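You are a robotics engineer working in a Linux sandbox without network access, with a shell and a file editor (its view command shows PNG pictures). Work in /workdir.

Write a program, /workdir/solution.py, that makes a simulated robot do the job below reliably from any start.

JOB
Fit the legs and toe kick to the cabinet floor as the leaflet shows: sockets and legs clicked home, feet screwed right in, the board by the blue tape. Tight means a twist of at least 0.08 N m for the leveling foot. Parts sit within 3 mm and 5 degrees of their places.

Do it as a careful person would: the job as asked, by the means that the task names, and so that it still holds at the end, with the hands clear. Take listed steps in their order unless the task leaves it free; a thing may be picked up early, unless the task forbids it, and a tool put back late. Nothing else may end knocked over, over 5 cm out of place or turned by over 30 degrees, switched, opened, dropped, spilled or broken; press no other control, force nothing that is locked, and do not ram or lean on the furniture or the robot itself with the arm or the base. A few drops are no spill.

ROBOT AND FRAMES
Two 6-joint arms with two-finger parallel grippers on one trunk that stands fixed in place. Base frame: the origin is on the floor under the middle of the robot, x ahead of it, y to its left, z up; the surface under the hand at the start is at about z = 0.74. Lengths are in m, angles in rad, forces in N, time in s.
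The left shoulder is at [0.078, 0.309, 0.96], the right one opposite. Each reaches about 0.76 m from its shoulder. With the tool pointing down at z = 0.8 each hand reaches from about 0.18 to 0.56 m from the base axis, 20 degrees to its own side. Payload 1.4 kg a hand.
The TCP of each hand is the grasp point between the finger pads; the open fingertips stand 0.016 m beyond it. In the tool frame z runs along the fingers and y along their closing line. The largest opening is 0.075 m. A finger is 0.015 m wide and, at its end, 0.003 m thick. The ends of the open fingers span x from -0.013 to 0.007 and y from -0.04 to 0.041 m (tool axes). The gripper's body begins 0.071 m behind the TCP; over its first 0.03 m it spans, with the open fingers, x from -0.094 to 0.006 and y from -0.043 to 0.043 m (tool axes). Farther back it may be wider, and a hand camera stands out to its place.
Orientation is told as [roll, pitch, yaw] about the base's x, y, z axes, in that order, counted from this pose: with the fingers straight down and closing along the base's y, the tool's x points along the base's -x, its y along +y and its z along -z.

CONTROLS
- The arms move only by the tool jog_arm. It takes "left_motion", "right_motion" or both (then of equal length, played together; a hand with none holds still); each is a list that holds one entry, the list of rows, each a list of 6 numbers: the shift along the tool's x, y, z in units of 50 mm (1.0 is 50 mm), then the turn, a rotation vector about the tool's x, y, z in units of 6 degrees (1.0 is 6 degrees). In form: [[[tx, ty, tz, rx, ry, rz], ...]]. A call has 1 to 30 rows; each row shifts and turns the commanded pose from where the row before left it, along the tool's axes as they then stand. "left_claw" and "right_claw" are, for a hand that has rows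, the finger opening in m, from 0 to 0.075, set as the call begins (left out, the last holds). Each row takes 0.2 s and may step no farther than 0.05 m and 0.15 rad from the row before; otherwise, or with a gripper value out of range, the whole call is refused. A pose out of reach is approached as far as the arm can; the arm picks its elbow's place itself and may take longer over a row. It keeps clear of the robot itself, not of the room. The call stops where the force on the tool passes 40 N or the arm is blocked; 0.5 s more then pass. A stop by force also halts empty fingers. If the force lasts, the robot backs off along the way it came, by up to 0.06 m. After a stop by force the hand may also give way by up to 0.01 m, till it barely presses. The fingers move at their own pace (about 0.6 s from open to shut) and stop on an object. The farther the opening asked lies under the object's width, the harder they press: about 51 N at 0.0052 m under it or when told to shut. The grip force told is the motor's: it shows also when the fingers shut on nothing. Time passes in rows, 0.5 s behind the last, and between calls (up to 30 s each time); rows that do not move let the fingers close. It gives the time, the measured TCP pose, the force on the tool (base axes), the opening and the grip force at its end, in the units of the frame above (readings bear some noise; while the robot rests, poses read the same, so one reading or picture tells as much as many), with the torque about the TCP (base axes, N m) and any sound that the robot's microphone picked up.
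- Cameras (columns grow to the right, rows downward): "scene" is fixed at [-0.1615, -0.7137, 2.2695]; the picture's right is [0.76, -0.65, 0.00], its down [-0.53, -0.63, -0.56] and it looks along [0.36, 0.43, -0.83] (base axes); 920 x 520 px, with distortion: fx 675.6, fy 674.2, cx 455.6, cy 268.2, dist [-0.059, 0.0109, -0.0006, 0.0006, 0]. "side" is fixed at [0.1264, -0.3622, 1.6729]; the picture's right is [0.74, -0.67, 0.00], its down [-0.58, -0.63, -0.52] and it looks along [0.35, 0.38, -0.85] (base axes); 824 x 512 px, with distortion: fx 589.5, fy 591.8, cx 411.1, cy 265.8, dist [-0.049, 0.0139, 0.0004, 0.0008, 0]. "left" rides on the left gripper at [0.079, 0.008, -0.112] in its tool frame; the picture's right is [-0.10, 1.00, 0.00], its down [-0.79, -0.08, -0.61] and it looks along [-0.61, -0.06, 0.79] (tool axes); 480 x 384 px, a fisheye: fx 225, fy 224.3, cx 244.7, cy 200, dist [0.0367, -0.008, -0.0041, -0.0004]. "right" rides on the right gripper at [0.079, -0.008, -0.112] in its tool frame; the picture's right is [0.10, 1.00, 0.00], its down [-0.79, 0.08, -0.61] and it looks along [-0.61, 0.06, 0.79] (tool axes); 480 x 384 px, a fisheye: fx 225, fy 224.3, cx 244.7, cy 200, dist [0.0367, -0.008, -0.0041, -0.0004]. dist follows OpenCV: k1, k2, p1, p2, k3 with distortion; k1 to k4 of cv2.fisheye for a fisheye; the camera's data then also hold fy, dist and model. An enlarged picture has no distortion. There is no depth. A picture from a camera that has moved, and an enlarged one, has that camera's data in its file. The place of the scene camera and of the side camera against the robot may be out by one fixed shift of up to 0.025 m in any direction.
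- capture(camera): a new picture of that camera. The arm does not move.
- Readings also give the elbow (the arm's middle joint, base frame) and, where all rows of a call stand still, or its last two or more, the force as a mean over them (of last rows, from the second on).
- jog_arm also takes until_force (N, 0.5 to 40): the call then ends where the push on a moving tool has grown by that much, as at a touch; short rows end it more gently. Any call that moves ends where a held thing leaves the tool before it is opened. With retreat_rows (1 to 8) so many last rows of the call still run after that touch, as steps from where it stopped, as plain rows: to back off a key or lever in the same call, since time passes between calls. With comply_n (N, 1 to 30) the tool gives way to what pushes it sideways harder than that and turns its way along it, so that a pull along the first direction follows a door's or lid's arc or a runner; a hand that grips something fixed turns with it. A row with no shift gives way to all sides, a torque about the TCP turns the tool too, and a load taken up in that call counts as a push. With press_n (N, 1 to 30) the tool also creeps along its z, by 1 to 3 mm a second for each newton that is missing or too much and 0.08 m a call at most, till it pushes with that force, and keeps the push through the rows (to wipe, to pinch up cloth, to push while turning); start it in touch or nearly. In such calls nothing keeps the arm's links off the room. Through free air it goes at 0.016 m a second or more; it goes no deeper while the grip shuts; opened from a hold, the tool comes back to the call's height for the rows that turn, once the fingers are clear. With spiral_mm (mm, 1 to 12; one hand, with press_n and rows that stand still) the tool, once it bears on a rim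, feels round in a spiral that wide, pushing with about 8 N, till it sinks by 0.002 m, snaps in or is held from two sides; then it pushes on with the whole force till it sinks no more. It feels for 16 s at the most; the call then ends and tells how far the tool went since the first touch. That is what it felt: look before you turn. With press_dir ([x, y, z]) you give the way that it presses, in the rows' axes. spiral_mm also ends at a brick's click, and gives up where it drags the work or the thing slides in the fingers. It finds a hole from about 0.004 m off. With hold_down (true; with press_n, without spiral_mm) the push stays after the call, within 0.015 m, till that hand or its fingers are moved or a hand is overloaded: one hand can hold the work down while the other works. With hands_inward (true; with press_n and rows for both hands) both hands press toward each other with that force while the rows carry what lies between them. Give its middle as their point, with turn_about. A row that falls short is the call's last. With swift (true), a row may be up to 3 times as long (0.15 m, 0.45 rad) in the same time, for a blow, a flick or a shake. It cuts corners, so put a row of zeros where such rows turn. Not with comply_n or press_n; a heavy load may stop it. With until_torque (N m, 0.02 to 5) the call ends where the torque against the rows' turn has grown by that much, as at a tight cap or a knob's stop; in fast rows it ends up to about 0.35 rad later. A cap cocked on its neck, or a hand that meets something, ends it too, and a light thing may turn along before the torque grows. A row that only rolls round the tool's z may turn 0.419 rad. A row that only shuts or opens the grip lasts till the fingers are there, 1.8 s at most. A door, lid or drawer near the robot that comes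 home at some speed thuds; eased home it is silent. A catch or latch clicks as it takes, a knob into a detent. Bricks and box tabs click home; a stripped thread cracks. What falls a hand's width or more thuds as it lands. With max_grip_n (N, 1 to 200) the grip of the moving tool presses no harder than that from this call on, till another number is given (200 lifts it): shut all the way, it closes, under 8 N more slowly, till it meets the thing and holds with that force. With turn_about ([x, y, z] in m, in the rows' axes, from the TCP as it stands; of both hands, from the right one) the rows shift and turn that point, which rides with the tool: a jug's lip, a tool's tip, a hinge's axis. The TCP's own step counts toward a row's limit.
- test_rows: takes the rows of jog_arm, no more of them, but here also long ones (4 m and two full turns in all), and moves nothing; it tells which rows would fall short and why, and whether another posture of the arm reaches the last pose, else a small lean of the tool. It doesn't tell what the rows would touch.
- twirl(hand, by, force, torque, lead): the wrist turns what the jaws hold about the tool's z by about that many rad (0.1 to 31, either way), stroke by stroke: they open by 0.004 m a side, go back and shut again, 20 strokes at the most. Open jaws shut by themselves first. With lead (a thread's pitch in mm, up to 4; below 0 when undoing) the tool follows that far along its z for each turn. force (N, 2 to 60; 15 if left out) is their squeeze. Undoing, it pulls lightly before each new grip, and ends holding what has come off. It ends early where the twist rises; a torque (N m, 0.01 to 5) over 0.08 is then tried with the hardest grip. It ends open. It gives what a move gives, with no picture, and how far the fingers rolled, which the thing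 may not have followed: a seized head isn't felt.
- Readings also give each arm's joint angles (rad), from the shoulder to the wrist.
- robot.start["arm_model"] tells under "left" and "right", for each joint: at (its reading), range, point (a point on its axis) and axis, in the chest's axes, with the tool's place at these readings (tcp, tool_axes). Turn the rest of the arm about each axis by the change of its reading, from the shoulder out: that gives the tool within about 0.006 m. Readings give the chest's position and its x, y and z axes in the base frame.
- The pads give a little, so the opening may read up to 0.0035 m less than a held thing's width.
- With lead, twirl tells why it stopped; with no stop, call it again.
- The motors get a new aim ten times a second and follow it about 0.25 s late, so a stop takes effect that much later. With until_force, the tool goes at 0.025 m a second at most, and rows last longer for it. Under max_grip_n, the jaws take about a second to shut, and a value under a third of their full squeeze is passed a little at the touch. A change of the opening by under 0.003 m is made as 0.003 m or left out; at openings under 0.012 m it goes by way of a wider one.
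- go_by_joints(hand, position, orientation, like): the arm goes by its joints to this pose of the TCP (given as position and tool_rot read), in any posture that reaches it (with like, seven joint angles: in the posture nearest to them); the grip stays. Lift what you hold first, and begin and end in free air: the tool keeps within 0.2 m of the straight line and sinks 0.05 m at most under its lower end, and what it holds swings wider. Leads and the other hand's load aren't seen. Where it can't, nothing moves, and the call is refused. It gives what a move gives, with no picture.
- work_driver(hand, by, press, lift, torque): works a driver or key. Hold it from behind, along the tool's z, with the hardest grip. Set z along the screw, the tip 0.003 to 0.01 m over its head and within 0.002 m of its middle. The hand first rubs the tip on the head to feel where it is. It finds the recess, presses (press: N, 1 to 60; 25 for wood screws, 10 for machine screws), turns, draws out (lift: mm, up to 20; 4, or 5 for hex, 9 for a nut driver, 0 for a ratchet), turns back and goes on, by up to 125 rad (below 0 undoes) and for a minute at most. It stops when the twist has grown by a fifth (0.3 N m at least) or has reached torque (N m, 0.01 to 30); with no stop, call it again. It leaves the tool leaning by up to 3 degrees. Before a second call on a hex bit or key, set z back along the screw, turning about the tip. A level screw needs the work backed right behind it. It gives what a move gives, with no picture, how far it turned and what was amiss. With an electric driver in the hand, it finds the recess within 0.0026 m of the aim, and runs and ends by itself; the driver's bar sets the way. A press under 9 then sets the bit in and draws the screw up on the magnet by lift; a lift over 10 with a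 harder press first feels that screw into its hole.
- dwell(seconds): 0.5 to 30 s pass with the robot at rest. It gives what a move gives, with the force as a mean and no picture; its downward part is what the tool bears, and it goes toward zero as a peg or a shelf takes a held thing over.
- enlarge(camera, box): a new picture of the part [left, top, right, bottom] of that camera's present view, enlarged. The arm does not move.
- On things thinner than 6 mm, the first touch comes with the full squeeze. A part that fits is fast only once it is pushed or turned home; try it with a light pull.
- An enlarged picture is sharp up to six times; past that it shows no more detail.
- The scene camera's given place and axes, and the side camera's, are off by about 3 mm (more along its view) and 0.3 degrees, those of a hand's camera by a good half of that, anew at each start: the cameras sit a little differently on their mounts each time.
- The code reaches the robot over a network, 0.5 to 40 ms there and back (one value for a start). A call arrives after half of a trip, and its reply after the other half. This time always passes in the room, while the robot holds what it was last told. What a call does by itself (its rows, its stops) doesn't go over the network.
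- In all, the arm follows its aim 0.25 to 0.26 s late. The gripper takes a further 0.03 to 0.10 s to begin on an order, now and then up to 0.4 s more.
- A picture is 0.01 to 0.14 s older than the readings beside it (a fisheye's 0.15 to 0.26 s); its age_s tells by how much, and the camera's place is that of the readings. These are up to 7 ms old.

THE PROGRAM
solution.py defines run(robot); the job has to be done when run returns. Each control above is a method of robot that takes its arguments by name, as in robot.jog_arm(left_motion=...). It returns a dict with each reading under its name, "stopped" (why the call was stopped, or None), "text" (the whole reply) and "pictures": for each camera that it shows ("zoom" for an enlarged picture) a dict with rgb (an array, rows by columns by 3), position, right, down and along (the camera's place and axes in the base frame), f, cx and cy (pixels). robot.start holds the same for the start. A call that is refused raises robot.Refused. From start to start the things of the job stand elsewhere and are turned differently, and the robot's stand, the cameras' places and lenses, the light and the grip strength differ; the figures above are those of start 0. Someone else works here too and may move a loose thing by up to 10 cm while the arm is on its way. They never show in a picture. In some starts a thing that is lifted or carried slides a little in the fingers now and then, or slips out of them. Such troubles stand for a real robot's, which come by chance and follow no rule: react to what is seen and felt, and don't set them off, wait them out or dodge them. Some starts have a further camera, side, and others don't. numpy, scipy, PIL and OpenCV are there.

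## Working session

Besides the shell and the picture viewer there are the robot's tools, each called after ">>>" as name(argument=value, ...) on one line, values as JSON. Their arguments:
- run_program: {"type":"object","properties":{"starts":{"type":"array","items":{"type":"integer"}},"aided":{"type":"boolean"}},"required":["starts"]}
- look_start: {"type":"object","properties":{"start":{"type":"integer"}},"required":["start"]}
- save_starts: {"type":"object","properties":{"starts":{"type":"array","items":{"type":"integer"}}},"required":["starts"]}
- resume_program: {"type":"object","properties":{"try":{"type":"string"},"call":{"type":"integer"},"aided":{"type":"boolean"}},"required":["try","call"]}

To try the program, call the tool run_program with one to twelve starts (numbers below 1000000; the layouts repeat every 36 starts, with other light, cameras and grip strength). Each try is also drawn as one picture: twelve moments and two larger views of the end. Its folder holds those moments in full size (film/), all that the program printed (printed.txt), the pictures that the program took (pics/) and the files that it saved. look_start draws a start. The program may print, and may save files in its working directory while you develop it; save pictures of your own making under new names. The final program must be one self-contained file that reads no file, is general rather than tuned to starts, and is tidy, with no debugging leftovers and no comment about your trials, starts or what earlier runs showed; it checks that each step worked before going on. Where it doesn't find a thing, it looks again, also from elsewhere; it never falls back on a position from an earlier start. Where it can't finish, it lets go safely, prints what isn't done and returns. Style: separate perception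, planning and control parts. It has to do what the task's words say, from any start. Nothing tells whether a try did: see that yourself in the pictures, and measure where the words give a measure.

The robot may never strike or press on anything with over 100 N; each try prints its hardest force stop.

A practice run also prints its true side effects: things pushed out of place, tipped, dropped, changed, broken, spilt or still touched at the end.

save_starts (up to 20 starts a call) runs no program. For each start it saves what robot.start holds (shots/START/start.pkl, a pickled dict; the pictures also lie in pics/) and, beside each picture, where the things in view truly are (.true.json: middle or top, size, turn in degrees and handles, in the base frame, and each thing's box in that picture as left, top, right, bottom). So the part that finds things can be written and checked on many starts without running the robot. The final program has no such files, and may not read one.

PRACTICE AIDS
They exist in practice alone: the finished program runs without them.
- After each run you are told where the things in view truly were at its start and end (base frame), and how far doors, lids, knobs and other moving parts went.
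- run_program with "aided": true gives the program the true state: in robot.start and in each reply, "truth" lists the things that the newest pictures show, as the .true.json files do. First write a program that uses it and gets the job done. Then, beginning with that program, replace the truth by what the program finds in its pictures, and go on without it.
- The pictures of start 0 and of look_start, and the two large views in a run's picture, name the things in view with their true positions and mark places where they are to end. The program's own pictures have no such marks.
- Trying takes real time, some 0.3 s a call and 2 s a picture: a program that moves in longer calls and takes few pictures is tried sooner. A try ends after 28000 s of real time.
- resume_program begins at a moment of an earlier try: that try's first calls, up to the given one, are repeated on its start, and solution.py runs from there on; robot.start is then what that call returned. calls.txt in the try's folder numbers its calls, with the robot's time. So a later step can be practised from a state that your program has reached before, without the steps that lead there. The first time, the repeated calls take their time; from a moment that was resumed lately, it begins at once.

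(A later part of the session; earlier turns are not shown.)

```bash
cd /workdir; sed -n 1,110p src/b_see.py; grep -n "def entry" -A22 src/a_base.py; grep -n "class Thing" -A40 src/a_base.py; sed -n 20,32p mock.py
```

```text
# ======================================================================================
# Perception
# ======================================================================================

BLUENESS = np.array([-1, 0, 1])  # weights of the logarithms of red, green and blue


def picture_pose(picture):
    """The pose of a picture's camera, as the robot reads it."""
    pose = shift(*picture["position"])
    pose[:3, :3] = Rotation.from_matrix(np.c_[picture["right"], picture["down"], picture["along"]]).as_matrix()
    return pose


class View:
    """A picture from a hand camera; mount is the camera's pose in the tool frame."""

    def __init__(self, picture, linkage, mount, opening):
        self.linkage, self.mount = linkage, mount
        self.joints = linkage.backward(picture_pose(picture) @ inverse(mount))
        self.rgb = np.asarray(picture["rgb"], np.float32)
        self.log = np.log(self.rgb + 10)
        self.focal = np.array([picture["f"], picture.get("fy") or picture["f"]])
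        self.centre = np.array([picture["cx"], picture["cy"]])
        self.fisheye = picture["dist"] if picture.get("model") == "fisheye" else None
        self.size = np.array(self.rgb.shape[1::-1])
        self.update_pose()
        self.open = self._open_pixels(opening)

    def update_pose(self):
        self.pose = self.linkage.camera_pose(self.joints, self.mount)

    @property
    def eye(self):
        return place_of(self.pose)

    def _bent(self, angle):
        return angle * np.polyval([*self.fisheye[::-1], 1.0], angle ** 2)

    def pixels_of(self, local):
        if self.fisheye is None:
            return self.centre + self.focal * local[..., :2] / np.maximum(local[..., 2:], 1e-3)
        off_axis = np.hypot(local[..., 0], local[..., 1]) + 1e-12
        angle = np.minimum(np.arctan2(off_axis, local[..., 2]), 1.5)
        return self.centre + self.focal * local[..., :2] * (self._bent(angle) / off_axis)[..., None]

    def project(self, points):
        return self.pixels_of((points - self.eye) @ self.pose[:3, :3])

    def on_plane(self, pixels, height):
        """Where the rays of these pixels meet a level plane."""
        flat = (np.asarray(pixels, float) - self.centre) / self.focal
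        if self.fisheye is not None:
            angles = np.linspace(0, 1.5, 150)
            flat = unit(flat) * np.tan(np.interp(np.linalg.norm(flat, axis=-1, keepdims=True), self._bent(angles), angles))
        rays = np.concatenate([flat, np.ones_like(flat[..., :1])], -1) @ self.pose[:3, :3].T
        return self.eye + rays * (height - self.eye[2]) / np.minimum(rays[..., 2:], -1e-3)

    def scale(self, point):
        """Pixels per metre at a point."""
        return self.focal[0] / np.linalg.norm(point - self.eye)

    def fill(self, mask, pixels, value):
        hull = cv2.convexHull(np.clip(pixels, -4000, 4000).round().astype(np.int32))
        cv2.fillConvexPoly(mask, hull, value)

    def _open_pixels(self, opening):
        """Mask of the pixels that show neither the robot's hand nor the rim of the lens."""
        mask = np.zeros(self.rgb.shape[:2], np.uint8)
        mask[3:-3, 3:-3] = 1
        if self.fisheye is not None:
            mask &= cv2.circle(np.zeros_like(mask), tuple(int(c) for c in self.centre), int(1.1 * self.focal[0]), 1, -1)
        bodies = [HAND_BODY.corners()]
        for side, outline in itertools.product((-1, 1), (FINGER[:4], FINGER[2:6], FINGER[4:])):
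            x, z, thickness = outline.T
            bodies.append(np.vstack([np.c_[x, side * (opening / 2 + out), z] for out in (0 * x, thickness)]))
        for corners in bodies:
            padded = (corners[:, None] + 2.5 * MM * np.vstack([np.eye(3), -np.eye(3)])).reshape(-1, 3)
            spans = (corners[:, None] + corners[None]).reshape(-1, 3) / 2
            self.fill(mask, self.pixels_of(apply(inverse(self.mount), np.vstack([padded, spans]))), 0)
        return mask.astype(np.float32)

    def suited_to(self, shape):
        """The view in which to look for a shape. The blue tape would pass for a foot, so for that it is painted white."""
        if shape is not FOOT:
            return self
        view, tape = copy.copy(self), cv2.dilate(np.uint8(cv2.blur(self.log @ BLUENESS, (3, 3)) > 0.5), None)
        white = cv2.dilate(cv2.blur(self.rgb, (5, 5)), np.ones((self.size[0] // 5,) * 2, np.uint8))
        view.rgb = np.where(tape[..., None], white, self.rgb)
        view.log = np.log(view.rgb + 10)
        return view

    def meets(self, points, thing, margin):
        """The multiple of the way to each point at which the sight meets a thing, swollen by the margin."""
        rays, entries = points - self.eye, np.full(len(points), np.inf)
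        near = np.linalg.norm(np.cross(unit(rays), thing.middle - self.eye), axis=1) < thing.shape.radius + 2 * margin
        if near.any():
            entries[near] = thing.shape.entry(apply(inverse(thing.pose), self.eye), rays[near] @ thing.pose[:3, :3], -margin)
        return entries

    def shows(self, points, others=(), tints=np.zeros((1, 3))):
        """Which points are in the picture, not hidden by the hand or the others, and not seen against like tints."""
        seen = sample(self.open, self.project(points)) > 0.5
        for thing in others:
            alike = (unit(tints) @ unit(thing.shape.tints).T).max(1).min() > 0.85
            seen &= self.meets(points, thing, 1 * MM) > (9.0 if alike else 0.985)
        return seen

133:    def entry(self, eye, rays, shrink):
134-        """Multiple of each ray at which it enters the solid; infinite where it misses."""
135-        eye, half = eye - self.middle, self.half - shrink
136-        rays = np.where(np.abs(rays) < 1e-9, 1e-9, rays)
137-        near, far = (-np.sign(rays) * half - eye) / rays, (np.sign(rays) * half - eye) / rays
138-        if self.round:
139-            square, along = (rays[:, :2] ** 2).sum(1), rays[:, :2] @ eye[:2]
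140-            root = along ** 2 - square * (eye[:2] @ eye[:2] - half[0] ** 2)
141-            reach = np.sign(root) * np.sqrt(np.abs(root))
142-            near[:, 0], far[:, 0] = (-along - reach) / square, (-along + reach) / square
143-        near, far = near.max(1), far.min(1)
144-        return np.where((near < far) & (far > 0), near, np.inf)
145-
146-    def corners(self):
147-        if self.round:
148-            ring = circle(self.half[0] / MM, 0, 24)[:, :3]
149-            return np.vstack([ring - self.half * UP, ring + self.half * UP]) + self.middle
150-        return self.middle + self.half * np.array(list(itertools.product((-1, 1), repeat=3)))
151-
152-    def edges(self, spacing):
153-        """Points along the sharp edges, each with its tangent."""
154-        if self.round:
155-            radius = self.half[0] / MM
--
215:    def entry(self, eye, rays, shrink=0.0):
216-        return np.minimum.reduce([solid.entry(eye, rays, shrink) for solid in self.solids])
217-
218-    def contrast(self, change):
219-        """How well a change of the colours' logarithms suits a step from the background onto this shape."""
220-        return (change @ self.tints.T).max(-1)
221-
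222-    def resting(self, spot, support, rest, yaw=0.0):
223-        """The pose in which it rests in that attitude on a level support, with its middle over the spot."""
224-        pose = turn("z", yaw) @ rest
225-        return shift(*(spot[:2] - apply(pose, self.middle)[:2]), support - apply(pose, self.corners)[:, 2].min()) @ pose
226-
227-
228-# Holes in the panel's frame: x along its length, y toward the blue tape, z up from its top face.
229-HOLES = {"left tape-side": (-155, 78), "right tape-side": (155, 78), "left plain": (-155, -78), "right plain": (155, -78)}
230-CLIP_HOLES = [name for name, (_, y) in HOLES.items() if y > 0]
231-DARK = [(-0.4, -0.4, -0.4), (-1.2, -0.3, 0.7)]
232-ORANGE = [(4, -4, 0), (0, 4, -4)]  # in strong light it looks yellow
233-
234-PANEL = Shape("cabinet floor", [Solid((-205, 205), (-135, 135), (-18, 0))], [(0.6, 0, 1.4), (-2, 0, 2)], flat=True, marks=[
235-    *[rectangle((-205, 205), (-135, 135), 5, z) for z in (0, -18)], reverse(rectangle((-100, 100), (75, 99), 5)),
236-    *[reverse(circle(7.4, 0, 14, hole)) for hole in HOLES.values()]])
237-PANEL_FACE = np.vstack([rectangle((inset - 205, 205 - inset), (inset - 135, 135 - inset), 14)[:, :3] for inset in (22, 70, 115)])
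273:class Thing:
274-    shape: Shape
275-    pose: np.ndarray
276-    ends_known: bool = True  # false for a leg that may lie the other way round
277-
278-    @property
279-    def middle(self):
280-        return apply(self.pose, self.shape.middle)
281-
282-    def sunk_into(self, home):
283-        """Whether it stands in that home, if not all the way down."""
284-        x, y, z = place_of(inverse(home) @ self.pose)
285-        return np.hypot(x, y) < 6 * MM and z < DEPTH[self.shape] - 3 * MM and lean_of(self.pose, home) < 7 * DEG
286-
287-
288-class World:
289-    """What the robot believes to be where."""
290-
291-    def __init__(self):
292-        self.panel = None
293-        self.panel_origin = None  # where it lay at first
294-        self.loose = []
295-        self.fitted = {}  # (shape, hole) -> Thing; the board has no hole
296-        self.last_seen = None  # where a part that has gone astray was last seen
297-        self.let_downs = []  # spots at which a closer look did not bear a part out
298-        self.turned = dict.fromkeys(HOLES, 0.0)  # how far each foot has been turned
299-        self.tight = set()  # the holes whose feet are tight
300-        self.screwed = set()  # those at which, besides, any clip stands right
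301-        self.fixtures = [Thing(ROBOT_BEAM, np.eye(4))]
302-        self.ground = TABLE_Z + 0.09  # the hands stay over this height until the table has been looked over
303-
304-    def things(self, without=()):
305-        every = self.fixtures + self.loose + list(self.fitted.values()) + ([self.panel] if self.panel else [])
306-        return [thing for thing in every if thing not in without]
307-
308-    @contextmanager
309-    def hands_over(self, height):
310-        """Keep the hands that far over the table, on which things may stand unknown."""
311-        ground, self.ground = self.ground, max(self.ground, TABLE_Z + height)
312-        try:
313-            yield
        for r in rows:
            assert np.linalg.norm(r[:3])<=1.0001 and np.linalg.norm(r[3:])*6*DEG<=.15
            S=shift(*np.array(r[:3])*.05);S[:3,:3]=Rotation.from_rotvec(np.array(r[3:])*6*DEG).as_matrix();T=T@S
        q=np.clip(a.linkage.backward(T),Linkage.LOW,Linkage.HIGH);T=a.linkage.forward(q);s.t+=.2*len(rows)+.5;s.n+=1
        return {h+'_position':T[:3,3],h+'_tool_rot':Rotation.from_matrix((T@FINGERS_DOWN)[:3,:3]).as_euler('xyz'),h+'_force':[0,0,0],h+'_wrist_torque':[0,0,0],h+'_width':k.get(h+'_claw',a.width),'stopped':None}
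def view(s,point=None,radius=0):
    s.robot.pics+=1;v=type("V",(),dict(linkage=s.linkage,pose=s.linkage.camera_pose(s.joints,s.mount),eye=View.eye,suited_to=lambda s,shape:s))();return v
Arm.view=view
def press(s,*a,**k): s.arm.clicks+=1
Plunge.press=press
_grip=Arm.grip
WID=[.04]
_pb=Fitter.take_board
```

```bash
cd /workdir; cat src/f_fit.py
```

```text
DIP = 7 * MM  # fine moves end with this much of a descent
FULL_TURN = 2 * np.pi * THREAD_LENGTH / THREAD_PITCH  # takes a foot to the end of its thread
FREE_RUN, SURELY_TIGHT = FULL_TURN - 45 * DEG, FULL_TURN + 90 * DEG
TIGHT = 0.08  # N m
ALLOWED = 3 * MM  # how far a part may sit from its place
BOARD_WEIGHT = 3.0
# A fingertip's stroke on the back of a clip's ring: millimetres outward and down, then newtons outward and down.
RING_STROKE = [(6, 1.5, 3.5, 0), (6, 8, 3.5, 3), (6, 8, 3.5, 0), (5, 8, 1, 0), (1, 8, 0, 0), (-12, 7, 0, 0)]
RUNNING_PUSH, TIGHTENING_PUSH = 5.0, 13.0  # these raise the friction of the socket, against which a foot is turned


class Fitter:
    """The hands' skills. Each checks its result and raises Setback if that is amiss."""

    def __init__(self, world, planner, scout):
        self.world, self.planner, self.scout = world, planner, scout
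        self.squarings = 0

    # ---------------------------------------------------------------- taking and leaving

    def over(self, arm, tool, thing):
        """The tool's pose, raised until the fingertips clear the top of the thing."""
        top = apply(thing.pose, thing.shape.corners)[:, 2].max()
        return self.planner.above(arm, tool, max(HOVER, top + 28 * MM - tool[2, 3]))

    def rise_from(self, arm, thing):
        """Lift the open fingers clear of a thing."""
        top = apply(thing.pose, thing.shape.corners)[:, 2].max()
        arm.steer(self.planner.way_up(arm, max(HOVER, top + 28 * MM - arm.pose[2, 3])), step=7 * MM)

    def close_in(self, arm, thing, grasp, opening, measure, alone=True):
        """Bring the open fingers round a thing, measuring it anew on the way. They stay over whatever their tips touch."""
        planned, raised = thing.middle, 0.0
        self.scout.go(arm, arm.linkage.read_joints(self.over(arm, thing.pose @ grasp, thing)), opening, alone)
        for count in range(7):
            measure(count > 0)
            goal = shift(0, 0, raised) @ thing.pose @ grasp
            if np.linalg.norm(thing.middle - planned) > 25 * MM or arm.linkage.slack(arm.linkage.read_joints(goal)) < -0.05:
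                raise Setback(f"the {thing.shape.name} is not where the hand can take it")
            if np.linalg.norm(place_of(goal) - place_of(arm.pose)) < (1.5 + 0.3 * count) * MM:
                break
            stopped = arm.steer(goal, 6 * MM, DIP, until_force=10)
            short = arm.pose[2, 3] - goal[2, 3]
            if stopped or short > 2.5 * MM and arm.read_pose[2, 3] - arm.aim[2, 3] > 4.5 * MM:
                raised += max(short, 0) + 1 * MM
                if raised > 7.5 * MM:
                    raise Setback(f"something is in the fingers' way to the {thing.shape.name}")
        arm.tare()

    def seize(self, move):
        """Close the fingers on a loose thing; returns the opening with which they came."""
        arm, thing = move.arm, move.thing
        opening = self.planner.roomy_costs(arm, (thing.pose @ move.grasp)[None], move.width, HOVER, [thing])[1][0]
        self.close_in(arm, thing, move.grasp, opening, lambda again: self.scout.sight(arm, thing, again))
        arm.grip()
        self.world.loose.remove(thing)
        arm.load = Load(thing, inverse(arm.pose) @ thing.pose, move.width)
        arm.load.seat[1, 3] -= apply(arm.load.seat, thing.shape.middle)[1]
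        return opening

    def take(self, move):
        arm, thing, opening = move.arm, move.thing, self.seize(move)
        if not arm.holds(move.width) or arm.steer(self.planner.above(arm, arm.pose, HOVER), 8 * MM, until_force=14):
            self.world.lose(thing)
            self.let_go(arm, opening)
            raise Setback(f"the {thing.shape.name} did not come up with the hand")
        self.check_hold(arm)
        if not self.scout.sight_load(arm, 0.0):
            raise Setback(f"the {thing.shape.name} in the hand can't be made out")
        aside = np.clip(apply(arm.load.seat, thing.shape.middle)[1], -2 * MM, 2 * MM)
        arm.linkage.errors[12] -= aside / 2
        arm.load.seat[1, 3] -= aside / 2

    @staticmethod
    def check_hold(arm):
        if not arm.holds(arm.load.width):
            raise Setback(f"the {arm.load.thing.shape.name} slipped out of the hand")

    def let_go(self, arm, opening):
        """Open the fingers and lift them clear of what they held."""
        thing = arm.load.thing
        arm.relax()
        thing.pose, arm.load = arm.pose @ arm.load.seat, None
        arm.play([], claw=opening, rest=4)
        self.rise_from(arm, thing)

    def carry(self, arm, goal, rise, pressed=False):
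        """Bring the load over its goal; returns the goal as spun for the arm, and the opening to let go with."""
        goal, opening = self.planner.spin_for(arm, goal, rise, pressed)
        self.scout.go(arm, arm.linkage.read_joints(shift(0, 0, rise) @ goal @ inverse(arm.load.seat)))
        self.check_hold(arm)
        return goal, opening

    def set_down(self, arm, goal):
        """Stand or lay the load on the panel."""
        thing = arm.load.thing
        goal, opening = self.carry(arm, goal, 22 * MM)
        seen_level = inverse(self.world.panel.pose)
        goal = self.scout.sight_panel(arm, arm.view()).pose @ seen_level @ goal
        if thing.shape is not BOARD:
            self.scout.sight_load(arm, 0.2)
        goal = spun_like(goal, thing.pose) if thing.shape.round else goal
        for height in (9 * MM, 5 * MM):
            arm.steer(shift(0, 0, height) @ goal @ inverse(arm.load.seat), 6 * MM, DIP)
        arm.tare()
        arm.steer(shift(0, 0, -2.5 * MM) @ goal @ inverse(arm.load.seat), step=1.5 * MM, until_force=3.5)
        self.let_go(arm, opening)
        self.world.loose.append(thing)
        if thing.shape is not BOARD:
            self.scout.sight(arm, thing)

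    def back_off(self, arm):
        """Lift a hand out from among the parts."""
        arm.relax()
        if self.planner.clearance(arm, arm.joints[None], arm.width, load=arm.load)[0] < 15 * MM:
            if not arm.load and 5 * MM < arm.width < 60 * MM:
                arm.play([], claw=arm.width + 12 * MM, rest=4)
            arm.steer(self.planner.way_up(arm, 45 * MM), step=6 * MM, until_force=20)

    def put_aside(self, arm):
        """Set the load down wherever the hand can."""
        self.set_down(arm, self.planner.resting_place(arm))

    def lower_and_let_go(self, arm):
        """As a last resort, lower the load straight down until it rests on something, and leave it there."""
        arm.tare()
        bottom = apply(arm.pose @ arm.load.seat, arm.load.thing.shape.corners)[:, 2].min()
        arm.steer(shift(0, 0, TABLE_Z - bottom) @ arm.pose, step=2 * MM, until_force=4)
        self.let_go(arm, opening_for(arm.load.width))

    def rake(self, thing, arm, tool, draw):
        """Hook a part that is too far to grasp and draw it nearer, without the push from above that would tip it."""
        self.close_in(arm, thing, inverse(thing.pose) @ tool, 0.0, lambda again: self.scout.sight(arm, thing, again))
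        start = shift(0, 0, 1 * MM) @ arm.pose
        for share in (0.08, 0.2, 0.5, 1):
            if arm.steer(shift(*share * draw) @ start, step=4 * MM, until_force=12):
                break
        thing.pose = shift(*place_of(arm.pose) - place_of(start)) @ thing.pose
        self.world.lose(thing)
        self.unhook(arm, draw)

    def unhook(self, arm, draw):
        arm.relax()
        arm.steer(self.planner.above(arm, shift(*-6 * MM * unit(draw)) @ arm.pose, 40 * MM), step=6 * MM)

    def pull_panel(self, arm, tool, draw):
        """Hook the panel's far edge with the shut fingertips, and draw the panel a little nearer."""
        panel = self.world.panel
        hook = inverse(panel.pose) @ tool
        self.scout.go(arm, arm.linkage.read_joints(self.planner.above(arm, tool, 25 * MM)), 0.0)
        for height in (14 * MM, 9 * MM):
            self.scout.sight_panel(arm, arm.view())
            arm.steer(self.planner.above(arm, panel.pose @ hook, height), step=6 * MM, until_force=8)
        arm.tare()
        arm.steer(panel.pose @ hook, step=1.5 * MM, until_force=3)
        shares = np.linspace(0, 1, 12)[:, None]
        poses, push = shift(*(shares * (draw + 7 * MM * unit(draw))).T) @ arm.pose, 6 * unit(draw) - 2.5 * UP
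        arm.bear(poses, np.minimum(4 * shares, 1) * push, FINGERTIP, [arm.lag] * len(poses), until_force=22)
        self.unhook(arm, draw)
        self.world.move_panel(shift(*draw) @ panel.pose)
        self.scout.check_panel()

    # ---------------------------------------------------------------- putting parts in

    def line_up(self, arm, gauge):
        """Steer the load to just over the mouth of its place, as the gauge shows it; returns its home."""
        load, shape = arm.load, arm.load.thing.shape
        for count in range(10):
            self.check_hold(arm)
            home = gauge()
            home = spun_like(home, load.thing.pose) if shape.round else home
            misses = apply(inverse(home) @ load.thing.pose, TIPS.get(shape, np.zeros((1, 3))))
            misses[:, :2] -= TIPS.get(shape, np.zeros((1, 3)))[:, :2]
            gap, aside = misses[:, 2].min() - DEPTH[shape], np.linalg.norm(misses[:, :2], axis=1).max()
            askew = np.linalg.norm(rotation_vector(load.thing.pose @ inverse(home)))
            near = (0.45 + 0.2 * count + 0.8 * (shape is BOARD)) * MM
            if count and gap < 8 * MM and aside < near and askew < (1.2 + 0.2 * count) * DEG:
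                break
            if askew > 5 * DEG and np.isinf(self.planner.pose_costs(arm, (home @ inverse(load.seat))[None], load.width, 0, reserve=0)[0]):
                raise Setback(f"the {shape.name} has shifted in the hand")
            wanted = home @ shift(0, 0, DEPTH[shape] + (4.5 if count else 6.5) * MM)
            if askew < 0.7 * DEG and shape is not BOARD:
                wanted[:3, :3] = load.thing.pose[:3, :3]
            arm.steer(wanted @ inverse(load.seat), 4 * MM, DIP, until_force=9)
        return home

    def slide_in(self, arm, gauge, rest=0.0):
        """Slide the load into the mouth of its place and on toward its rest height.

        Returns the plunge and its depth at which the load is to rest, or None twice if the load does not enter.
        """
        load, shape = arm.load, arm.load.thing.shape
        for _ in range(2):
            home = self.line_up(arm, gauge)
            height = apply(inverse(home) @ load.thing.pose, TIPS.get(shape, np.zeros((1, 3))))[:, 2].mean()
            plunge, mouth = Plunge(arm, place_of(load.seat) * (shape is not BOARD), -home[:3, 2]), height - DEPTH[shape]
            plunge.go(mouth + 8 * MM)
            if plunge.depth < mouth + 5 * MM:
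                plunge.wiggle(5, 2.5 * MM)
                plunge.go(mouth + 9 * MM)
            self.check_hold(arm)
            if plunge.depth > mouth + 5 * MM:
                plunge.go(height - rest + 1 * MM, until_force=7)
                return plunge, height - rest
            plunge.go(mouth - 9 * MM)
        return None, None

    @staticmethod
    def press_home(plunge, force, done):
        """Press until done; in between, let the hand give way to whatever wedges the load."""
        for attempt in range(3):
            if not done():
                if attempt:
                    plunge.arm.relax()
                    plunge.start = shift(*-plunge.depth * plunge.down) @ plunge.arm.pose
                    plunge.wiggle(min(force, 12), 1.5 * MM)
                plunge.press(force + 3 * attempt, done)

    def present(self, arm, hole):
        """Bring the load over its place and see how it now sits in the hand; returns the opening to let go with.

        A leg is measured on the way, over the bare panel, for its end is lost against a dark socket.
        """
        shape = arm.load.thing.shape
        home, rise = self.world.home(shape, hole), DEPTH[shape] + 18 * MM
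        if shape is LEG:
            inward = 70 * MM * unit((place_of(self.world.panel.pose) - place_of(home)) * [1, 1, 0])
            goal = self.planner.spin_for(arm, home, rise, True)[0]
            joints = arm.linkage.read_joints(shift(*inward + rise * UP) @ goal @ inverse(arm.load.seat))
            if arm.linkage.slack(joints) > SLACK / 2:
                self.scout.go(arm, joints)
                self.check_hold(arm)
                self.scout.sight_load(arm, 0.18)
        opening = self.carry(arm, home, rise, shape in CLICKING)[1]
        if shape is not LEG:
            self.scout.sight_load(arm, 0.22)
        return opening

    def insert(self, arm, hole, lean):
        """Slide the load into its place and press it home; what takes it may lean by so many degrees."""
        shape, clicks = arm.load.thing.shape, arm.clicks
        rest = THREAD_LENGTH if shape is FOOT else 0.0
        for _ in range(2):
            opening = self.present(arm, hole)
            plunge, bottom = self.slide_in(arm, lambda: self.scout.gauge(arm, hole, lean), rest)
            if plunge:
                break
        else:
            raise Setback(f"the {shape.name} would not go into its place")
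        if shape in CLICKING:
            self.press_home(plunge, 32, lambda: arm.clicks > clicks or plunge.depth > bottom + 12 * MM)
        else:
            plunge.press(5)
            self.press_home(plunge, 7, lambda: plunge.depth > bottom - (4 if shape is FOOT else 2) * MM)
        unheard = shape in CLICKING and arm.clicks <= clicks
        self.leave(arm, hole, opening, rest, -np.inf if unheard else 3.5 * MM, arm.clicks > clicks)

    def press_again(self, move, hole):
        """Grip a part that stands in its place without having clicked, and press it home."""
        arm, opening = move.arm, self.seize(move)
        self.check_hold(arm)
        clicks = arm.clicks
        self.press_home(Plunge(arm, place_of(arm.load.seat)), 32, lambda: arm.clicks > clicks)
        self.leave(arm, hole, opening, 0.0, (3.5 if arm.clicks > clicks else 1.5) * MM, arm.clicks > clicks)

    def leave(self, arm, hole, opening, rest, tolerance, clicked):
        """Let go of a part in its place, and see that it stands within the tolerance of its rest height."""
        thing, shape, home = arm.load.thing, arm.load.thing.shape, clicked
        self.let_go(arm, opening)
        thing.pose = self.world.home(shape, hole) @ shift(0, 0, rest)
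        self.world.fitted[shape, hole] = thing
        try:
            height = self.scout.height_of_fitted(arm, shape, hole, rise=2.5 if clicked else 5)
            home = clicked if height is None else height < rest + tolerance
        finally:
            if not home:
                self.world.unfit(shape, hole)
        if not home:
            raise Setback(f"the {shape.name} did not go right home")

    # ---------------------------------------------------------------- the board

    def follow_panel(self, arm, board):
        """From above the board shows poorly, so a hand finds its way to it by the panel."""
        local = inverse(self.world.panel.pose) @ board.pose
        self.scout.match_panel(arm, arm.view())
        board.pose = self.world.panel.pose @ local

    def draw_board(self, board, squeeze):
        """Lift the board out of its stand by both ends, and stand it on the table nearer to the panel."""
        (pincher, pinch), (presser, touch) = self.planner.end_holds(board)
        back = -np.sign(pinch[0, 3])  # along the board, toward the end that is pressed on
        self.close_in(presser, board, shift(back * 9 * MM) @ touch, 0.0, lambda again: self.follow_panel(presser, board))
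        self.close_in(pincher, board, pinch, BOARD_OPENING, lambda again: self.follow_panel(pincher, board), alone=False)
        pincher.grip(30)
        back, draw = back * board.pose[:3, 0], self.planner.board_shift(board)
        presser.steer(shift(*-9 * MM * back) @ presser.pose, step=3 * MM)
        clamp, rise, half = Clamp({presser: -back, pincher: back}), 28 * MM * UP, BOARD_WEIGHT / 2
        try:
            for offset, lift in ((np.zeros(3), 0), (rise / 2, half), (rise, half), (rise + draw, half)):
                clamp.go(offset, squeeze, lift)
                if pincher.width < 9 * MM or clamp.closure > 35 * MM:
                    raise Setback("the fingers slid off the board's ends")
            board.pose = shift(*draw) @ board.pose
        finally:
            clamp.go(np.r_[clamp.offset[:2], -2 * MM], squeeze, -0.5)
            clamp.go(clamp.offset, 0, max_grip_n=5)
            pincher.play([], claw=BOARD_OPENING, rest=4)
            presser.steer(shift(*12 * MM * back) @ presser.pose, step=4 * MM)
            for arm in (presser, pincher):
                self.rise_from(arm, board)

    def take_board(self, move, pinch):
        """Pinch the board lightly, so that it swings into line with the fingers, and only then grip it hard and lift it.

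        Returns False if its stand keeps it from swinging, or wedges it.
        """
        arm, board = move.arm, move.thing
        self.close_in(arm, board, pinch, BOARD_OPENING, lambda again: self.follow_panel(arm, board))
        arm.grip(25)
        if arm.width < move.width + 1.5 * MM:
            arm.relax()
            arm.grip()
            arm.relax()
        height = arm.pose[2, 3]
        if arm.width < move.width + 0.4 * MM:
            arm.steer(self.planner.way_up(arm, 36 * MM), step=3 * MM, until_force=22)
        if arm.pose[2, 3] < height + 22 * MM:
            arm.relax()
            arm.play([], claw=BOARD_OPENING, rest=4)
            self.rise_from(arm, board)
            return False
        self.world.loose.remove(board)
        arm.load = Load(board, inverse(move.grasp), move.width)
        self.check_hold(arm)
        if abs(move.grasp[0, 3]) > 20 * MM:  # off its middle, the board may have tipped in the fingers
            self.scout.gauge_held_board(arm, anew=True)
        return True

    def insert_board(self, arm):
        """Slide the board down into both channels; it arrives with its foot swung away from the legs."""
        arrival = self.planner.board_lean(arm) @ shift(0, 9 * MM, 0) @ turn("x", 7 * DEG)
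        self.carry(arm, self.world.home(BOARD, None) @ arrival, DEPTH[BOARD] + 25 * MM)
        self.scout.gauge_held_board(arm, anew=True)
        lean, nudge = self.planner.board_lean(arm), Nudge(arm)
        plunge, bottom = self.slide_in(arm, lambda: self.scout.gauge_held_board(arm) @ lean)
        if not plunge:
            raise Setback("the board would not go into the clips")
        plunge.press(8)
        if plunge.depth < bottom - 4 * MM:
            self.press_home(plunge, 14, lambda: plunge.depth > bottom - 4 * MM)
        arm.relax()
        self.leave_board(nudge)

    def stand_board(self, nudge, along):
        """Stand the board on the floors of its channels, against their inner walls and so far along from their middle."""
        arm = nudge.arm
        arm.steer(shift(0, 0, 3 * MM) @ arm.pose, step=2 * MM)
        home = self.scout.gauge_held_board(arm)
        _, aside, height = apply(inverse(home) @ arm.load.thing.pose, TIPS[BOARD]).T
        if np.abs(aside).max() > 6 * MM or height.max() > 10 * MM:
            raise Setback("the board is not in its channels")
        inward, home = -home[:3, 1], home @ shift(along, 0, 0) @ turn("x", -1 * DEG)
        aim = home
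        for _ in range(3):
            nudge.to(aim @ shift(0, 0, 2.5 * MM))
            astray = (inverse(home) @ arm.pose @ arm.load.seat)[0, 3]
            if abs(astray) < 1.8 * MM:
                break
            aim = aim @ shift(-0.7 * np.clip(astray, -5 * MM, 5 * MM))
        for height in (2.0, 0.0):
            nudge.to(aim @ shift(0, -1.2 * MM, height * MM), 1.0 * inward)

    def square_clips(self, touches):
        """Stroke the clips' rings down onto their flanges while pushing them out against their sockets, and ease off.

        A clip has play on its socket, and lies tipped over under the board until its ring has been drawn out so.
        Further strokes differ a little in height and vigour.
        """
        rise, vigour = self.planner.random.uniform((-1 * MM, 0.8), (3.5 * MM, 1.4)) if self.squarings % 3 else (0.0, 1.0)
        self.squarings += 1
        for count, ((arm, hole), touch) in enumerate(touches.items()):
            over = self.world.home(CLIP, hole) @ shift(0, -13 * MM, 13 * MM) @ touch
            self.scout.go(arm, arm.linkage.read_joints(over), 0.0, alone=not count)
            for back in (8 * MM, 5 * MM):
                self.scout.sight_panel(arm, arm.view())
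                arm.steer(self.world.home(CLIP, hole) @ shift(0, -back, rise) @ touch, 5 * MM, DIP)
        outward = self.world.panel.pose[:3, 1]
        clamp = Clamp({arm: outward for arm, _ in touches})
        for ahead, depth, push, weight in RING_STROKE:
            clamp.go((ahead * outward - depth * UP) * MM, vigour * push, -vigour * weight)
        for arm, _ in touches:
            arm.steer(self.planner.above(arm, arm.pose, 20 * MM), step=6 * MM)

    def regrip_board(self, arm, load):
        arm.steer(self.world.home(BOARD, None) @ inverse(load.seat), step=2 * MM)
        arm.grip(18)
        arm.grip()
        self.world.loose.remove(load.thing)
        arm.load = load
        self.check_hold(arm)

    def leave_board(self, nudge):
        """Stand the board in the middle of its channels and let go of it; grip it again for as long as it is off the middle."""
        arm, load, along = nudge.arm, nudge.arm.load, 0.0
        for count in range(5):
            if count:
                self.regrip_board(arm, load)
            self.stand_board(nudge, along)
            arm.play([], claw=LEAVING_OPENING, rest=10)
            arm.load = None
            self.world.loose.append(load.thing)
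            miss = self.scout.gauge_left_board(arm, load.thing)
            if miss is None or abs(miss[0]) < (1.2 + 0.2 * count) * MM:
                break
            along = np.clip(along - 0.6 * miss[0], -4 * MM, 4 * MM)
        self.rise_from(arm, load.thing)
        if not self.right_board(load.thing):
            raise Setback("the board stands off its place")

    def right_board(self, board):
        """Square the clips under the board for as long as it leans in them; returns False if it has to be moved along them.

        At first it is to stand well within what is allowed; the more strokes that takes, the less of a margin is asked for.
        """
        for count in range(4):
            for touches in self.planner.ring_touches() if count else ():
                self.square_clips(touches)
            miss = self.scout.inspect_board(board)
            if miss is None:
                raise Setback("the board can't be made out in its clips")
            if np.linalg.norm(miss[:3]) < ALLOWED - max(0.45 - 0.05 * self.squarings, 0) * MM and abs(miss[3]) < 3.5 * DEG:
                self.world.loose.remove(board)
                self.world.fitted[BOARD, None] = board
                return True
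            if abs(miss[0]) > max(1.7 * MM, 0.8 * abs(miss[1])):
                return False
        raise Setback("the board leans in its clips")

    # ---------------------------------------------------------------- screwing

    def foot_height(self, arm, hole):
        height = self.scout.height_of_fitted(arm, FOOT, hole)
        if height is None:
            raise Setback("the foot to be screwed in can't be made out")
        return height

    def stroke(self, crank, hole, steps, push):
        def counted():
            for step in steps:
                self.world.turned[hole] += step
                yield step

        crank.stroke(counted(), push)

    def watch_crank(self, crank, hole):
        """Check that the open hand is still round the foot's home, and that the foot sinks as it should; in doubt, from two sides."""
        height = self.foot_height(crank.arm, hole)
        if np.linalg.norm(crank.miss(self.world.home(FOOT, hole))[:2]) > 6.5 * MM:
            raise Setback("the hand has strayed from the foot")
        if abs(height - crank.height) > 3.2 * MM:
            first, self.world.fitted[FOOT, hole].pose = crank.angle, self.world.home(FOOT, hole) @ shift(0, 0, crank.height)
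            crank.swing(crank.sweep * (first < crank.sweep / 2))
            height = self.foot_height(crank.arm, hole)
            crank.swing(first)
        if abs(height - crank.height) > 3.2 * MM:
            self.world.turned[hole] = np.clip(FULL_TURN * (1 - (height - 1 * MM) / THREAD_LENGTH), 0, FREE_RUN)
            self.world.tight.discard(hole)
            raise Setback("the foot does not follow its thread")

    def screw(self, hole):
        """Screw a foot in until it is tight."""
        foot, turned = self.world.fitted[FOOT, hole], self.world.turned
        height = THREAD_LENGTH * max(1 - turned[hole] / FULL_TURN, 0)
        foot.pose = self.world.home(FOOT, hole) @ shift(0, 0, THREAD_LENGTH / 2)
        arm, grasp, sweep = self.planner.stroke(foot)
        foot.pose = self.world.home(FOOT, hole) @ shift(0, 0, height)
        self.close_in(arm, foot, grasp, opening_for(FOOT_WIDTH), lambda again: self.foot_height(arm, hole))
        crank = Crank(arm, self.world.home(FOOT, hole), grasp, sweep, height)
        crank.rehearse(lambda: self.scout.sight_panel(arm, arm.view()) and self.world.home(FOOT, hole))
        while turned[hole] < FREE_RUN - 1 * DEG:
            self.stroke(crank, hole, [min(sweep, FREE_RUN - turned[hole])], RUNNING_PUSH)
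            self.watch_crank(crank, hole)
        (self.tighten_with_clip if hole in CLIP_HOLES else self.tighten)(crank, hole)
        self.watch_crank(crank, hole)
        self.world.screwed.add(hole)
        self.rise_from(arm, foot)

    def tighten(self, crank, hole):
        """Turn a foot on past the end of its thread, where its leg turns along, and press harder until the twist is enough."""
        push = TIGHTENING_PUSH
        while hole not in self.world.tight:
            if push > 2 * TIGHTENING_PUSH:
                raise Setback("the foot does not come tight")
            self.stroke(crank, hole, np.array([0.8, 0.1, 0.1]) * crank.sweep, push)
            if self.world.turned[hole] > SURELY_TIGHT:
                push += 4
                if crank.added_twist > TIGHT:
                    self.world.tight.add(hole)

    def tighten_with_clip(self, crank, hole):
        """Turn a foot on in small steps until it is tight, while the other hand's camera watches the clip on its leg.

        A clip that is taken past its home is taken on round, for turning back would loosen the foot.
        """
        channel, span, world = apply(self.world.home(CLIP, hole), CLIP_CHANNEL.middle), 24 * DEG, self.world
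        seen = []  # the clip's turn, and the foot's

        def next_step():
            """How far to turn on; None if the clip is hidden where it matters."""
            yaw = self.scout.clip_turn(watcher, hole)
            if yaw is None:
                far = hole in world.tight and seen and seen[-1][0] % (2 * np.pi) + seen[-1][1] - world.turned[hole] > 2 * span
                return span if far else None
            seen.append((yaw, world.turned[hole]))
            yaws = np.array(seen)[:, 0]
            followed = wrap(np.median(yaws[:5]) - yaws[-2:])
            if followed.min() > 2.5 * DEG or crank.added_twist > TIGHT * (1.2 if followed[-1] > 1 * DEG else 1.8):
                world.tight.add(hole)
            if hole not in world.tight:
                return (0.2 if followed[-1] > 2.5 * DEG else 1.5 if followed[-1] > 1 * DEG else 3.2) * DEG
            left = yaw % (2 * np.pi)
            return 0.0 if abs(yaw) < 4.5 * DEG else max(left - 14 * DEG, 0.7 * left)

        def steps():
            room = span
            while room > 1 * DEG and (step := next_step()):
                yield min(room, step)
                room -= step

        for count, (share, slant) in enumerate([(0, 50), (0.5, 35), (1, 60), (0.25, 25), (0.75, 45)]):
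            first, turned = share * (crank.sweep - span), world.turned[hole]
            crank.swing(first + span)
            swept = crank.arm.body()
            crank.swing(first)
            watcher = self.scout.post_watcher(crank.arm, channel, 0.38, slant * DEG, swept)
            for _ in range(25):
                step = next_step()
                if step == 0:
                    return
                if step is None:
                    break
                self.stroke(crank, hole, steps(), TIGHTENING_PUSH)
            if count and world.turned[hole] == turned:  # hidden from two places, the channel stands behind its leg
                self.stroke(crank, hole, [span], TIGHTENING_PUSH)
        raise Setback("the clip does not come round to its place")
```

```bash
cd /workdir; sed -n 185,226p src/a_base.py; grep -n "def in_the_way" -A12 src/e_job.py; grep -n "def ring_touches" -A40 src/c_plan.py
```

```text
def reverse(edges):
    return edges * [1, 1, 1, -1, -1, -1]


class Shape:
    """A kind of thing: its solids, the edges that a camera sees on it and how it may come to rest.

    Each tint weighs the logarithms of red, green and blue so that the thing stands out from some
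    background. A flat shape is seen by its marks alone, which have the thing on their left.
    Besides upright, it may rest in the attitudes that a tilt and a spin before it give, in degrees.
    The grain is how closely its edges can be expected to fit a picture, in millimetres.
    """

    def __init__(self, name, solids, tints=(0, 0, 0), marks=(), spacing=3.0, flat=False, rests=(), grain=0.35):
        self.name, self.solids, self.flat, self.grain = name, solids, flat, grain * MM
        self.tints, self.spacing = np.array(tints, np.float32, ndmin=2), spacing
        self.rests = [turn("y", tilt * DEG) @ turn("z", spin * DEG) for tilt, spin in [(0, 0), *rests]]
        self.edges = np.vstack(list(marks) + ([] if flat else [solid.edges(spacing) for solid in solids]))
        self.corners = np.vstack([solid.corners() for solid in solids])
        self.middle = (self.corners.min(0) + self.corners.max(0)) / 2
        self.radius = np.linalg.norm(self.corners - self.middle, axis=1).max()
        self.round = all(solid.round for solid in solids)
        if solids[0].round:
            self.middle = self.middle * UP

    def distance(self, points):
        return np.minimum.reduce([solid.distance(points) for solid in self.solids])

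    def entry(self, eye, rays, shrink=0.0):
        return np.minimum.reduce([solid.entry(eye, rays, shrink) for solid in self.solids])

    def contrast(self, change):
        """How well a change of the colours' logarithms suits a step from the background onto this shape."""
        return (change @ self.tints.T).max(-1)

    def resting(self, spot, support, rest, yaw=0.0):
        """The pose in which it rests in that attitude on a level support, with its middle over the spot."""
        pose = turn("z", yaw) @ rest
        return shift(*(spot[:2] - apply(pose, self.middle)[:2]), support - apply(pose, self.corners)[:, 2].min()) @ pose

100:    def in_the_way(self, arm, without=()):
101-        """The things that may hide something from an arm's camera."""
102-        for other in self.arms:
103-            if other.load:
104-                other.load.thing.pose = other.pose @ other.load.seat
105-        things = self.world.things() + [other.load.thing for other in self.arms if other.load]
106-        things += [part for other in self.arms if other is not arm for part in other.body()]
107-        return [thing for thing in things if thing not in without and thing.shape not in (PANEL, RACK, LEAFLET)]
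108-
109-    def match_panel(self, arm, view):
110-        """Set the panel, with all that is fitted to it, where this view shows it; returns the sighting, or None."""
111-        guess, others = self.world.panel.pose, self.in_the_way(arm)
112-        for slide in (3, 14):
446:    def ring_touches(self):
447-        """Rounds in which both clips' rings are touched: in one by a hand each if that can be, else one after the other."""
448-        choices = {(arm, hole): self.ring_touch(arm, hole) for arm in self.arms for hole in CLIP_HOLES}
449-        pairs, axes, hands = list(zip(self.arms, CLIP_HOLES)), [], []
450-        for arm, hole in pairs:
451-            tools = self.world.home(CLIP, hole) @ shift(0, -8 * MM, 0) @ choices[arm, hole][0]
452-            axes.append(link_balls(arm.linkage, arm.linkage.read_joints(tools))[0])
453-            hands.append(apply(tools, BODY_BALLS[[10, 12, 14, 19], :3]))
454-        gaps = np.minimum(*(np.linalg.norm(left[:, None, :, None] - right[:, None], axis=-1).min((2, 3)) - least
455-                            for (left, right), least in ((axes, WRISTS_APART), (hands, 95 * MM))))
456-        costs = np.add.outer(*(choices[pair][1] for pair in pairs)) + (np.maximum(60 * MM - gaps, 0) / (15 * MM)) ** 2
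457-        costs[gaps < 8 * MM] = np.inf
458-        if np.isfinite(costs.min()):
459-            return [{pair: choices[pair][0][index] for pair, index in zip(pairs, np.unravel_index(costs.argmin(), costs.shape))}]
460-        singles = [min(((arm, hole) for arm in self.arms), key=lambda pair: choices[pair][1][0]) for hole in CLIP_HOLES]
461-        return [{pair: choices[pair][0][0]} for pair in singles if np.isfinite(choices[pair][1][0])]
462-
463-    @staticmethod
464-    def above(arm, tool, rise):
465-        """The tool's pose, raised by as much of the rise as the arm can."""
466-        poses = shift(0, 0, np.linspace(0, rise, 12)) @ tool
467-        slack = arm.linkage.slack(arm.linkage.read_joints(poses))
468-        return poses[np.flatnonzero(slack >= min(SLACK / 2, slack[0]))[-1]]
469-
470-    def way_up(self, arm, rise):
471-        """The pose to which the hand rises from where it is; at the end of the arm's reach its fingers lean outward on the way."""
472-        tips = apply(arm.pose, FINGERTIP)
473-        axis = unit(np.cross(tips - arm.linkage.base, UP))
474-        leaned = [moved(arm.pose, np.r_[0, 0, 0, lean * axis], tips) for lean in np.arange(4, 21, 4) * DEG]
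475-        tools = [arm.pose] + [tool for tool in leaned if arm.linkage.slack(arm.linkage.read_joints(tool)) > 0]
476-        return max((self.above(arm, tool, rise) for tool in tools), key=lambda tool: apply(tool, FINGERTIP)[2].round(5))
477-
478-    def route(self, arm, goal, opening):
479-        """Joint angles along a free way from where the arm is to the goal's joint angles, with the gaps on it."""
480-        linkage, start = arm.linkage, arm.joints
481-
482-        def lifted(joints, rise, pull):
483-            pose = linkage.forward(joints)
484-            inward = unit((linkage.base - place_of(pose)) * [1, 1, 0])
485-            for extra in np.arange(0, 0.13, 0.02):
486-                result = linkage.backward(shift(*(rise * UP + (pull + extra) * inward)) @ pose)
```

```bash
cd /workdir; cat src/g_job.py
```

```text
# ======================================================================================
# The job
# ======================================================================================


class Job:
    """Takes the leaflet's steps in their order, and goes on after a setback."""

    TRIES = 10

    def __init__(self, robot):
        self.world = World()
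        self.arms = [Arm(robot, side) for side in ("left", "right")]
        self.planner = Planner(self.world, self.arms)
        self.scout = Scout(self.world, self.arms, self.planner)
        self.fitter = Fitter(self.world, self.planner, self.scout)

    @property
    def holder(self):
        return next((arm for arm in self.arms if arm.load), None)

    # ---------------------------------------------------------------- the steps

    def prepare(self, attempt):
        self.scout.learn_arms()
        self.scout.survey()

    def make_room(self, attempt, board=None):
        """Draw the panel nearer where its far side is at the end of the arms' reach, or the board needs the room."""
        pull = None if attempt else self.planner.panel_pull(board)
        if pull:
            self.fitter.pull_panel(*pull)

    def draw_nearer(self, things):
        """Rake one of the things nearer; if none can be reached, they are looked for anew."""
        plan = self.planner.rake(things)
        if not plan:
            for thing in things:
                self.world.lose(thing)
                self.world.let_downs.append(thing.middle)
            raise Setback(f"a {things[0].shape.name} is out of reach")
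        self.fitter.rake(*plan)

    def bring(self, shape, hole, attempt):
        """Make one move toward having a part of that shape in its place."""
        if self.world.last_seen is not None or not self.world.at_hand(shape):
            self.scout.look_into(shape, hole)
            self.scout.find_missing()
        for thing in self.world.at_hand(shape):
            self.scout.learn_ends(thing)
        things = [thing for thing in self.world.at_hand(shape) if thing.ends_known]
        if not things:
            raise Setback(f"no {shape.name} is at hand")
        self.world.move_panel(level(self.world.panel.pose, PANEL_Z))
        home = self.world.home(shape, hole)
        in_place = [thing for thing in things if np.linalg.norm((thing.middle - place_of(home))[:2]) < 30 * MM]
        on_panel = [thing for thing in things if self.world.support(thing.middle) == PANEL_Z]
        moves = (self.planner.next_move(choice, home, attempt) for choice in (in_place, on_panel, things) if choice)
        move = next(filter(None, moves), None)
        if move is None:
            self.draw_nearer(things)
        elif move.final and shape in CLICKING and attempt % 3 < 2 and move.thing.sunk_into(home):
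            self.fitter.press_again(move, hole)
        else:
            self.fitter.take(move)
            if move.final:
                self.fitter.insert(move.arm, hole, 1.2 if attempt or shape is FOOT else 0.5)
            else:
                self.fitter.set_down(move.arm, move.goal)

    def fit(self, shape, hole, attempt):
        for _ in range(8):
            self.bring(shape, hole, attempt)
            if (shape, hole) in self.world.fitted:
                return
        raise Setback(f"no {shape.name} could be brought to its place")

    def screw(self, hole, attempt):
        self.fitter.screw(hole)

    def take_board(self, board, attempt):
        """Take the board; one that no hand can take from behind the panel is first drawn nearer."""
        for drawn in (False, True):
            plan = self.planner.board_move(board)
            if plan and self.fitter.take_board(*plan):
                return
            if drawn or self.world.support(place_of(board.pose)) == PANEL_Z:
                raise Setback("the board could not be taken")
            self.make_room(0, board)
            self.fitter.draw_board(self.scout.find_board(touched=attempt > 0), 10 + attempt)
            board = self.scout.find_board(touched=True)

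    def fit_board(self, attempt):
        """Take the board and put it in. After a setback it may be in its clips already; if in hand, it is taken anew now and then."""
        if attempt % 4 == 3 and self.holder:
            self.fitter.put_aside(self.holder)
        if not self.holder:
            board = self.scout.find_board(touched=attempt > 0)
            miss = place_of(inverse(self.world.home(BOARD, None)) @ board.pose)
            if (np.abs(miss) < np.array([15, 6, 6]) * MM).all() and self.fitter.right_board(board):
                return
            self.take_board(board, attempt)
        self.fitter.insert_board(self.holder)

    # ---------------------------------------------------------------- their order

    def undone(self):
        """The parts that are not yet home, in the leaflet's order; within one kind, the far places come first."""
        def reach(hole):
            return min(np.linalg.norm(place_of(self.world.home(BOARD, hole)) - arm.linkage.base) for arm in self.arms)

        return [(shape, hole) for shape, holes in PLACES.items()
                for hole in (sorted(holes, key=reach, reverse=True) if self.world.panel else holes)
                if (shape, hole) not in self.world.fitted or shape is FOOT and hole not in self.world.screwed]

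    def recover(self):
        """Free the hands after a setback, and find again what has gone astray."""
        for arm in self.arms:
            if arm.load and arm.width < arm.load.width and not arm.holds(arm.load.width):
                self.world.last_seen, arm.load = place_of(arm.pose), None
            self.fitter.back_off(arm)
            if arm.stalls > 2 and not arm.load:
                arm.unwind(PARKED)
        if self.world.panel:
            self.scout.check_panel()
        for arm in self.arms:
            if arm.load and arm.load.thing.shape is not BOARD:
                self.fitter.put_aside(arm)

    def persist(self, step, *args):
        """Try a step until it works; returns whether it did."""
        for attempt in range(self.TRIES):
            try:
                if attempt:
                    self.recover()
                step(*args, attempt)
                return True
            except (Setback, ValueError) as setback:
                print(f"Setback: {setback}.")
        return False

    def work(self):
        for _ in range(3 * len(self.undone())):
            if any(arm.pops for arm in self.arms):
                self.persist(lambda attempt: self.scout.check_clicked())
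            if not self.undone():
                return
            shape, hole = self.undone()[0]
            step = [self.screw, hole] if (shape, hole) in self.world.fitted else [self.fit, shape, hole]
            if not (self.persist(self.fit_board) if shape is BOARD else self.persist(*step)):
                return

    def withdraw(self, attempt):
        """Bring the hands clear of the work, after setting down what they hold."""
        for arm in self.arms:
            if arm.load:
                self.fitter.back_off(arm)
                self.fitter.put_aside(arm)
            self.fitter.back_off(arm)
            self.scout.park(arm)

    def give_up(self):
        for arm in self.arms:
            with suppress(Setback):
                if arm.load:
                    self.fitter.lower_and_let_go(arm)
                self.fitter.back_off(arm)

    def report(self):
        for shape, hole in self.undone():
            print(f"Not done: the {shape.name}" + (f" at the {hole} hole." if hole else "."))
        if not self.undone():
            print("Done: the sockets, clips, legs, feet and the board are fitted.")


def run(robot):
    job = Job(robot)
    if job.persist(job.prepare) and job.persist(job.make_room):
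        job.work()
    if not job.persist(job.withdraw):
        job.give_up()
    job.report()
```

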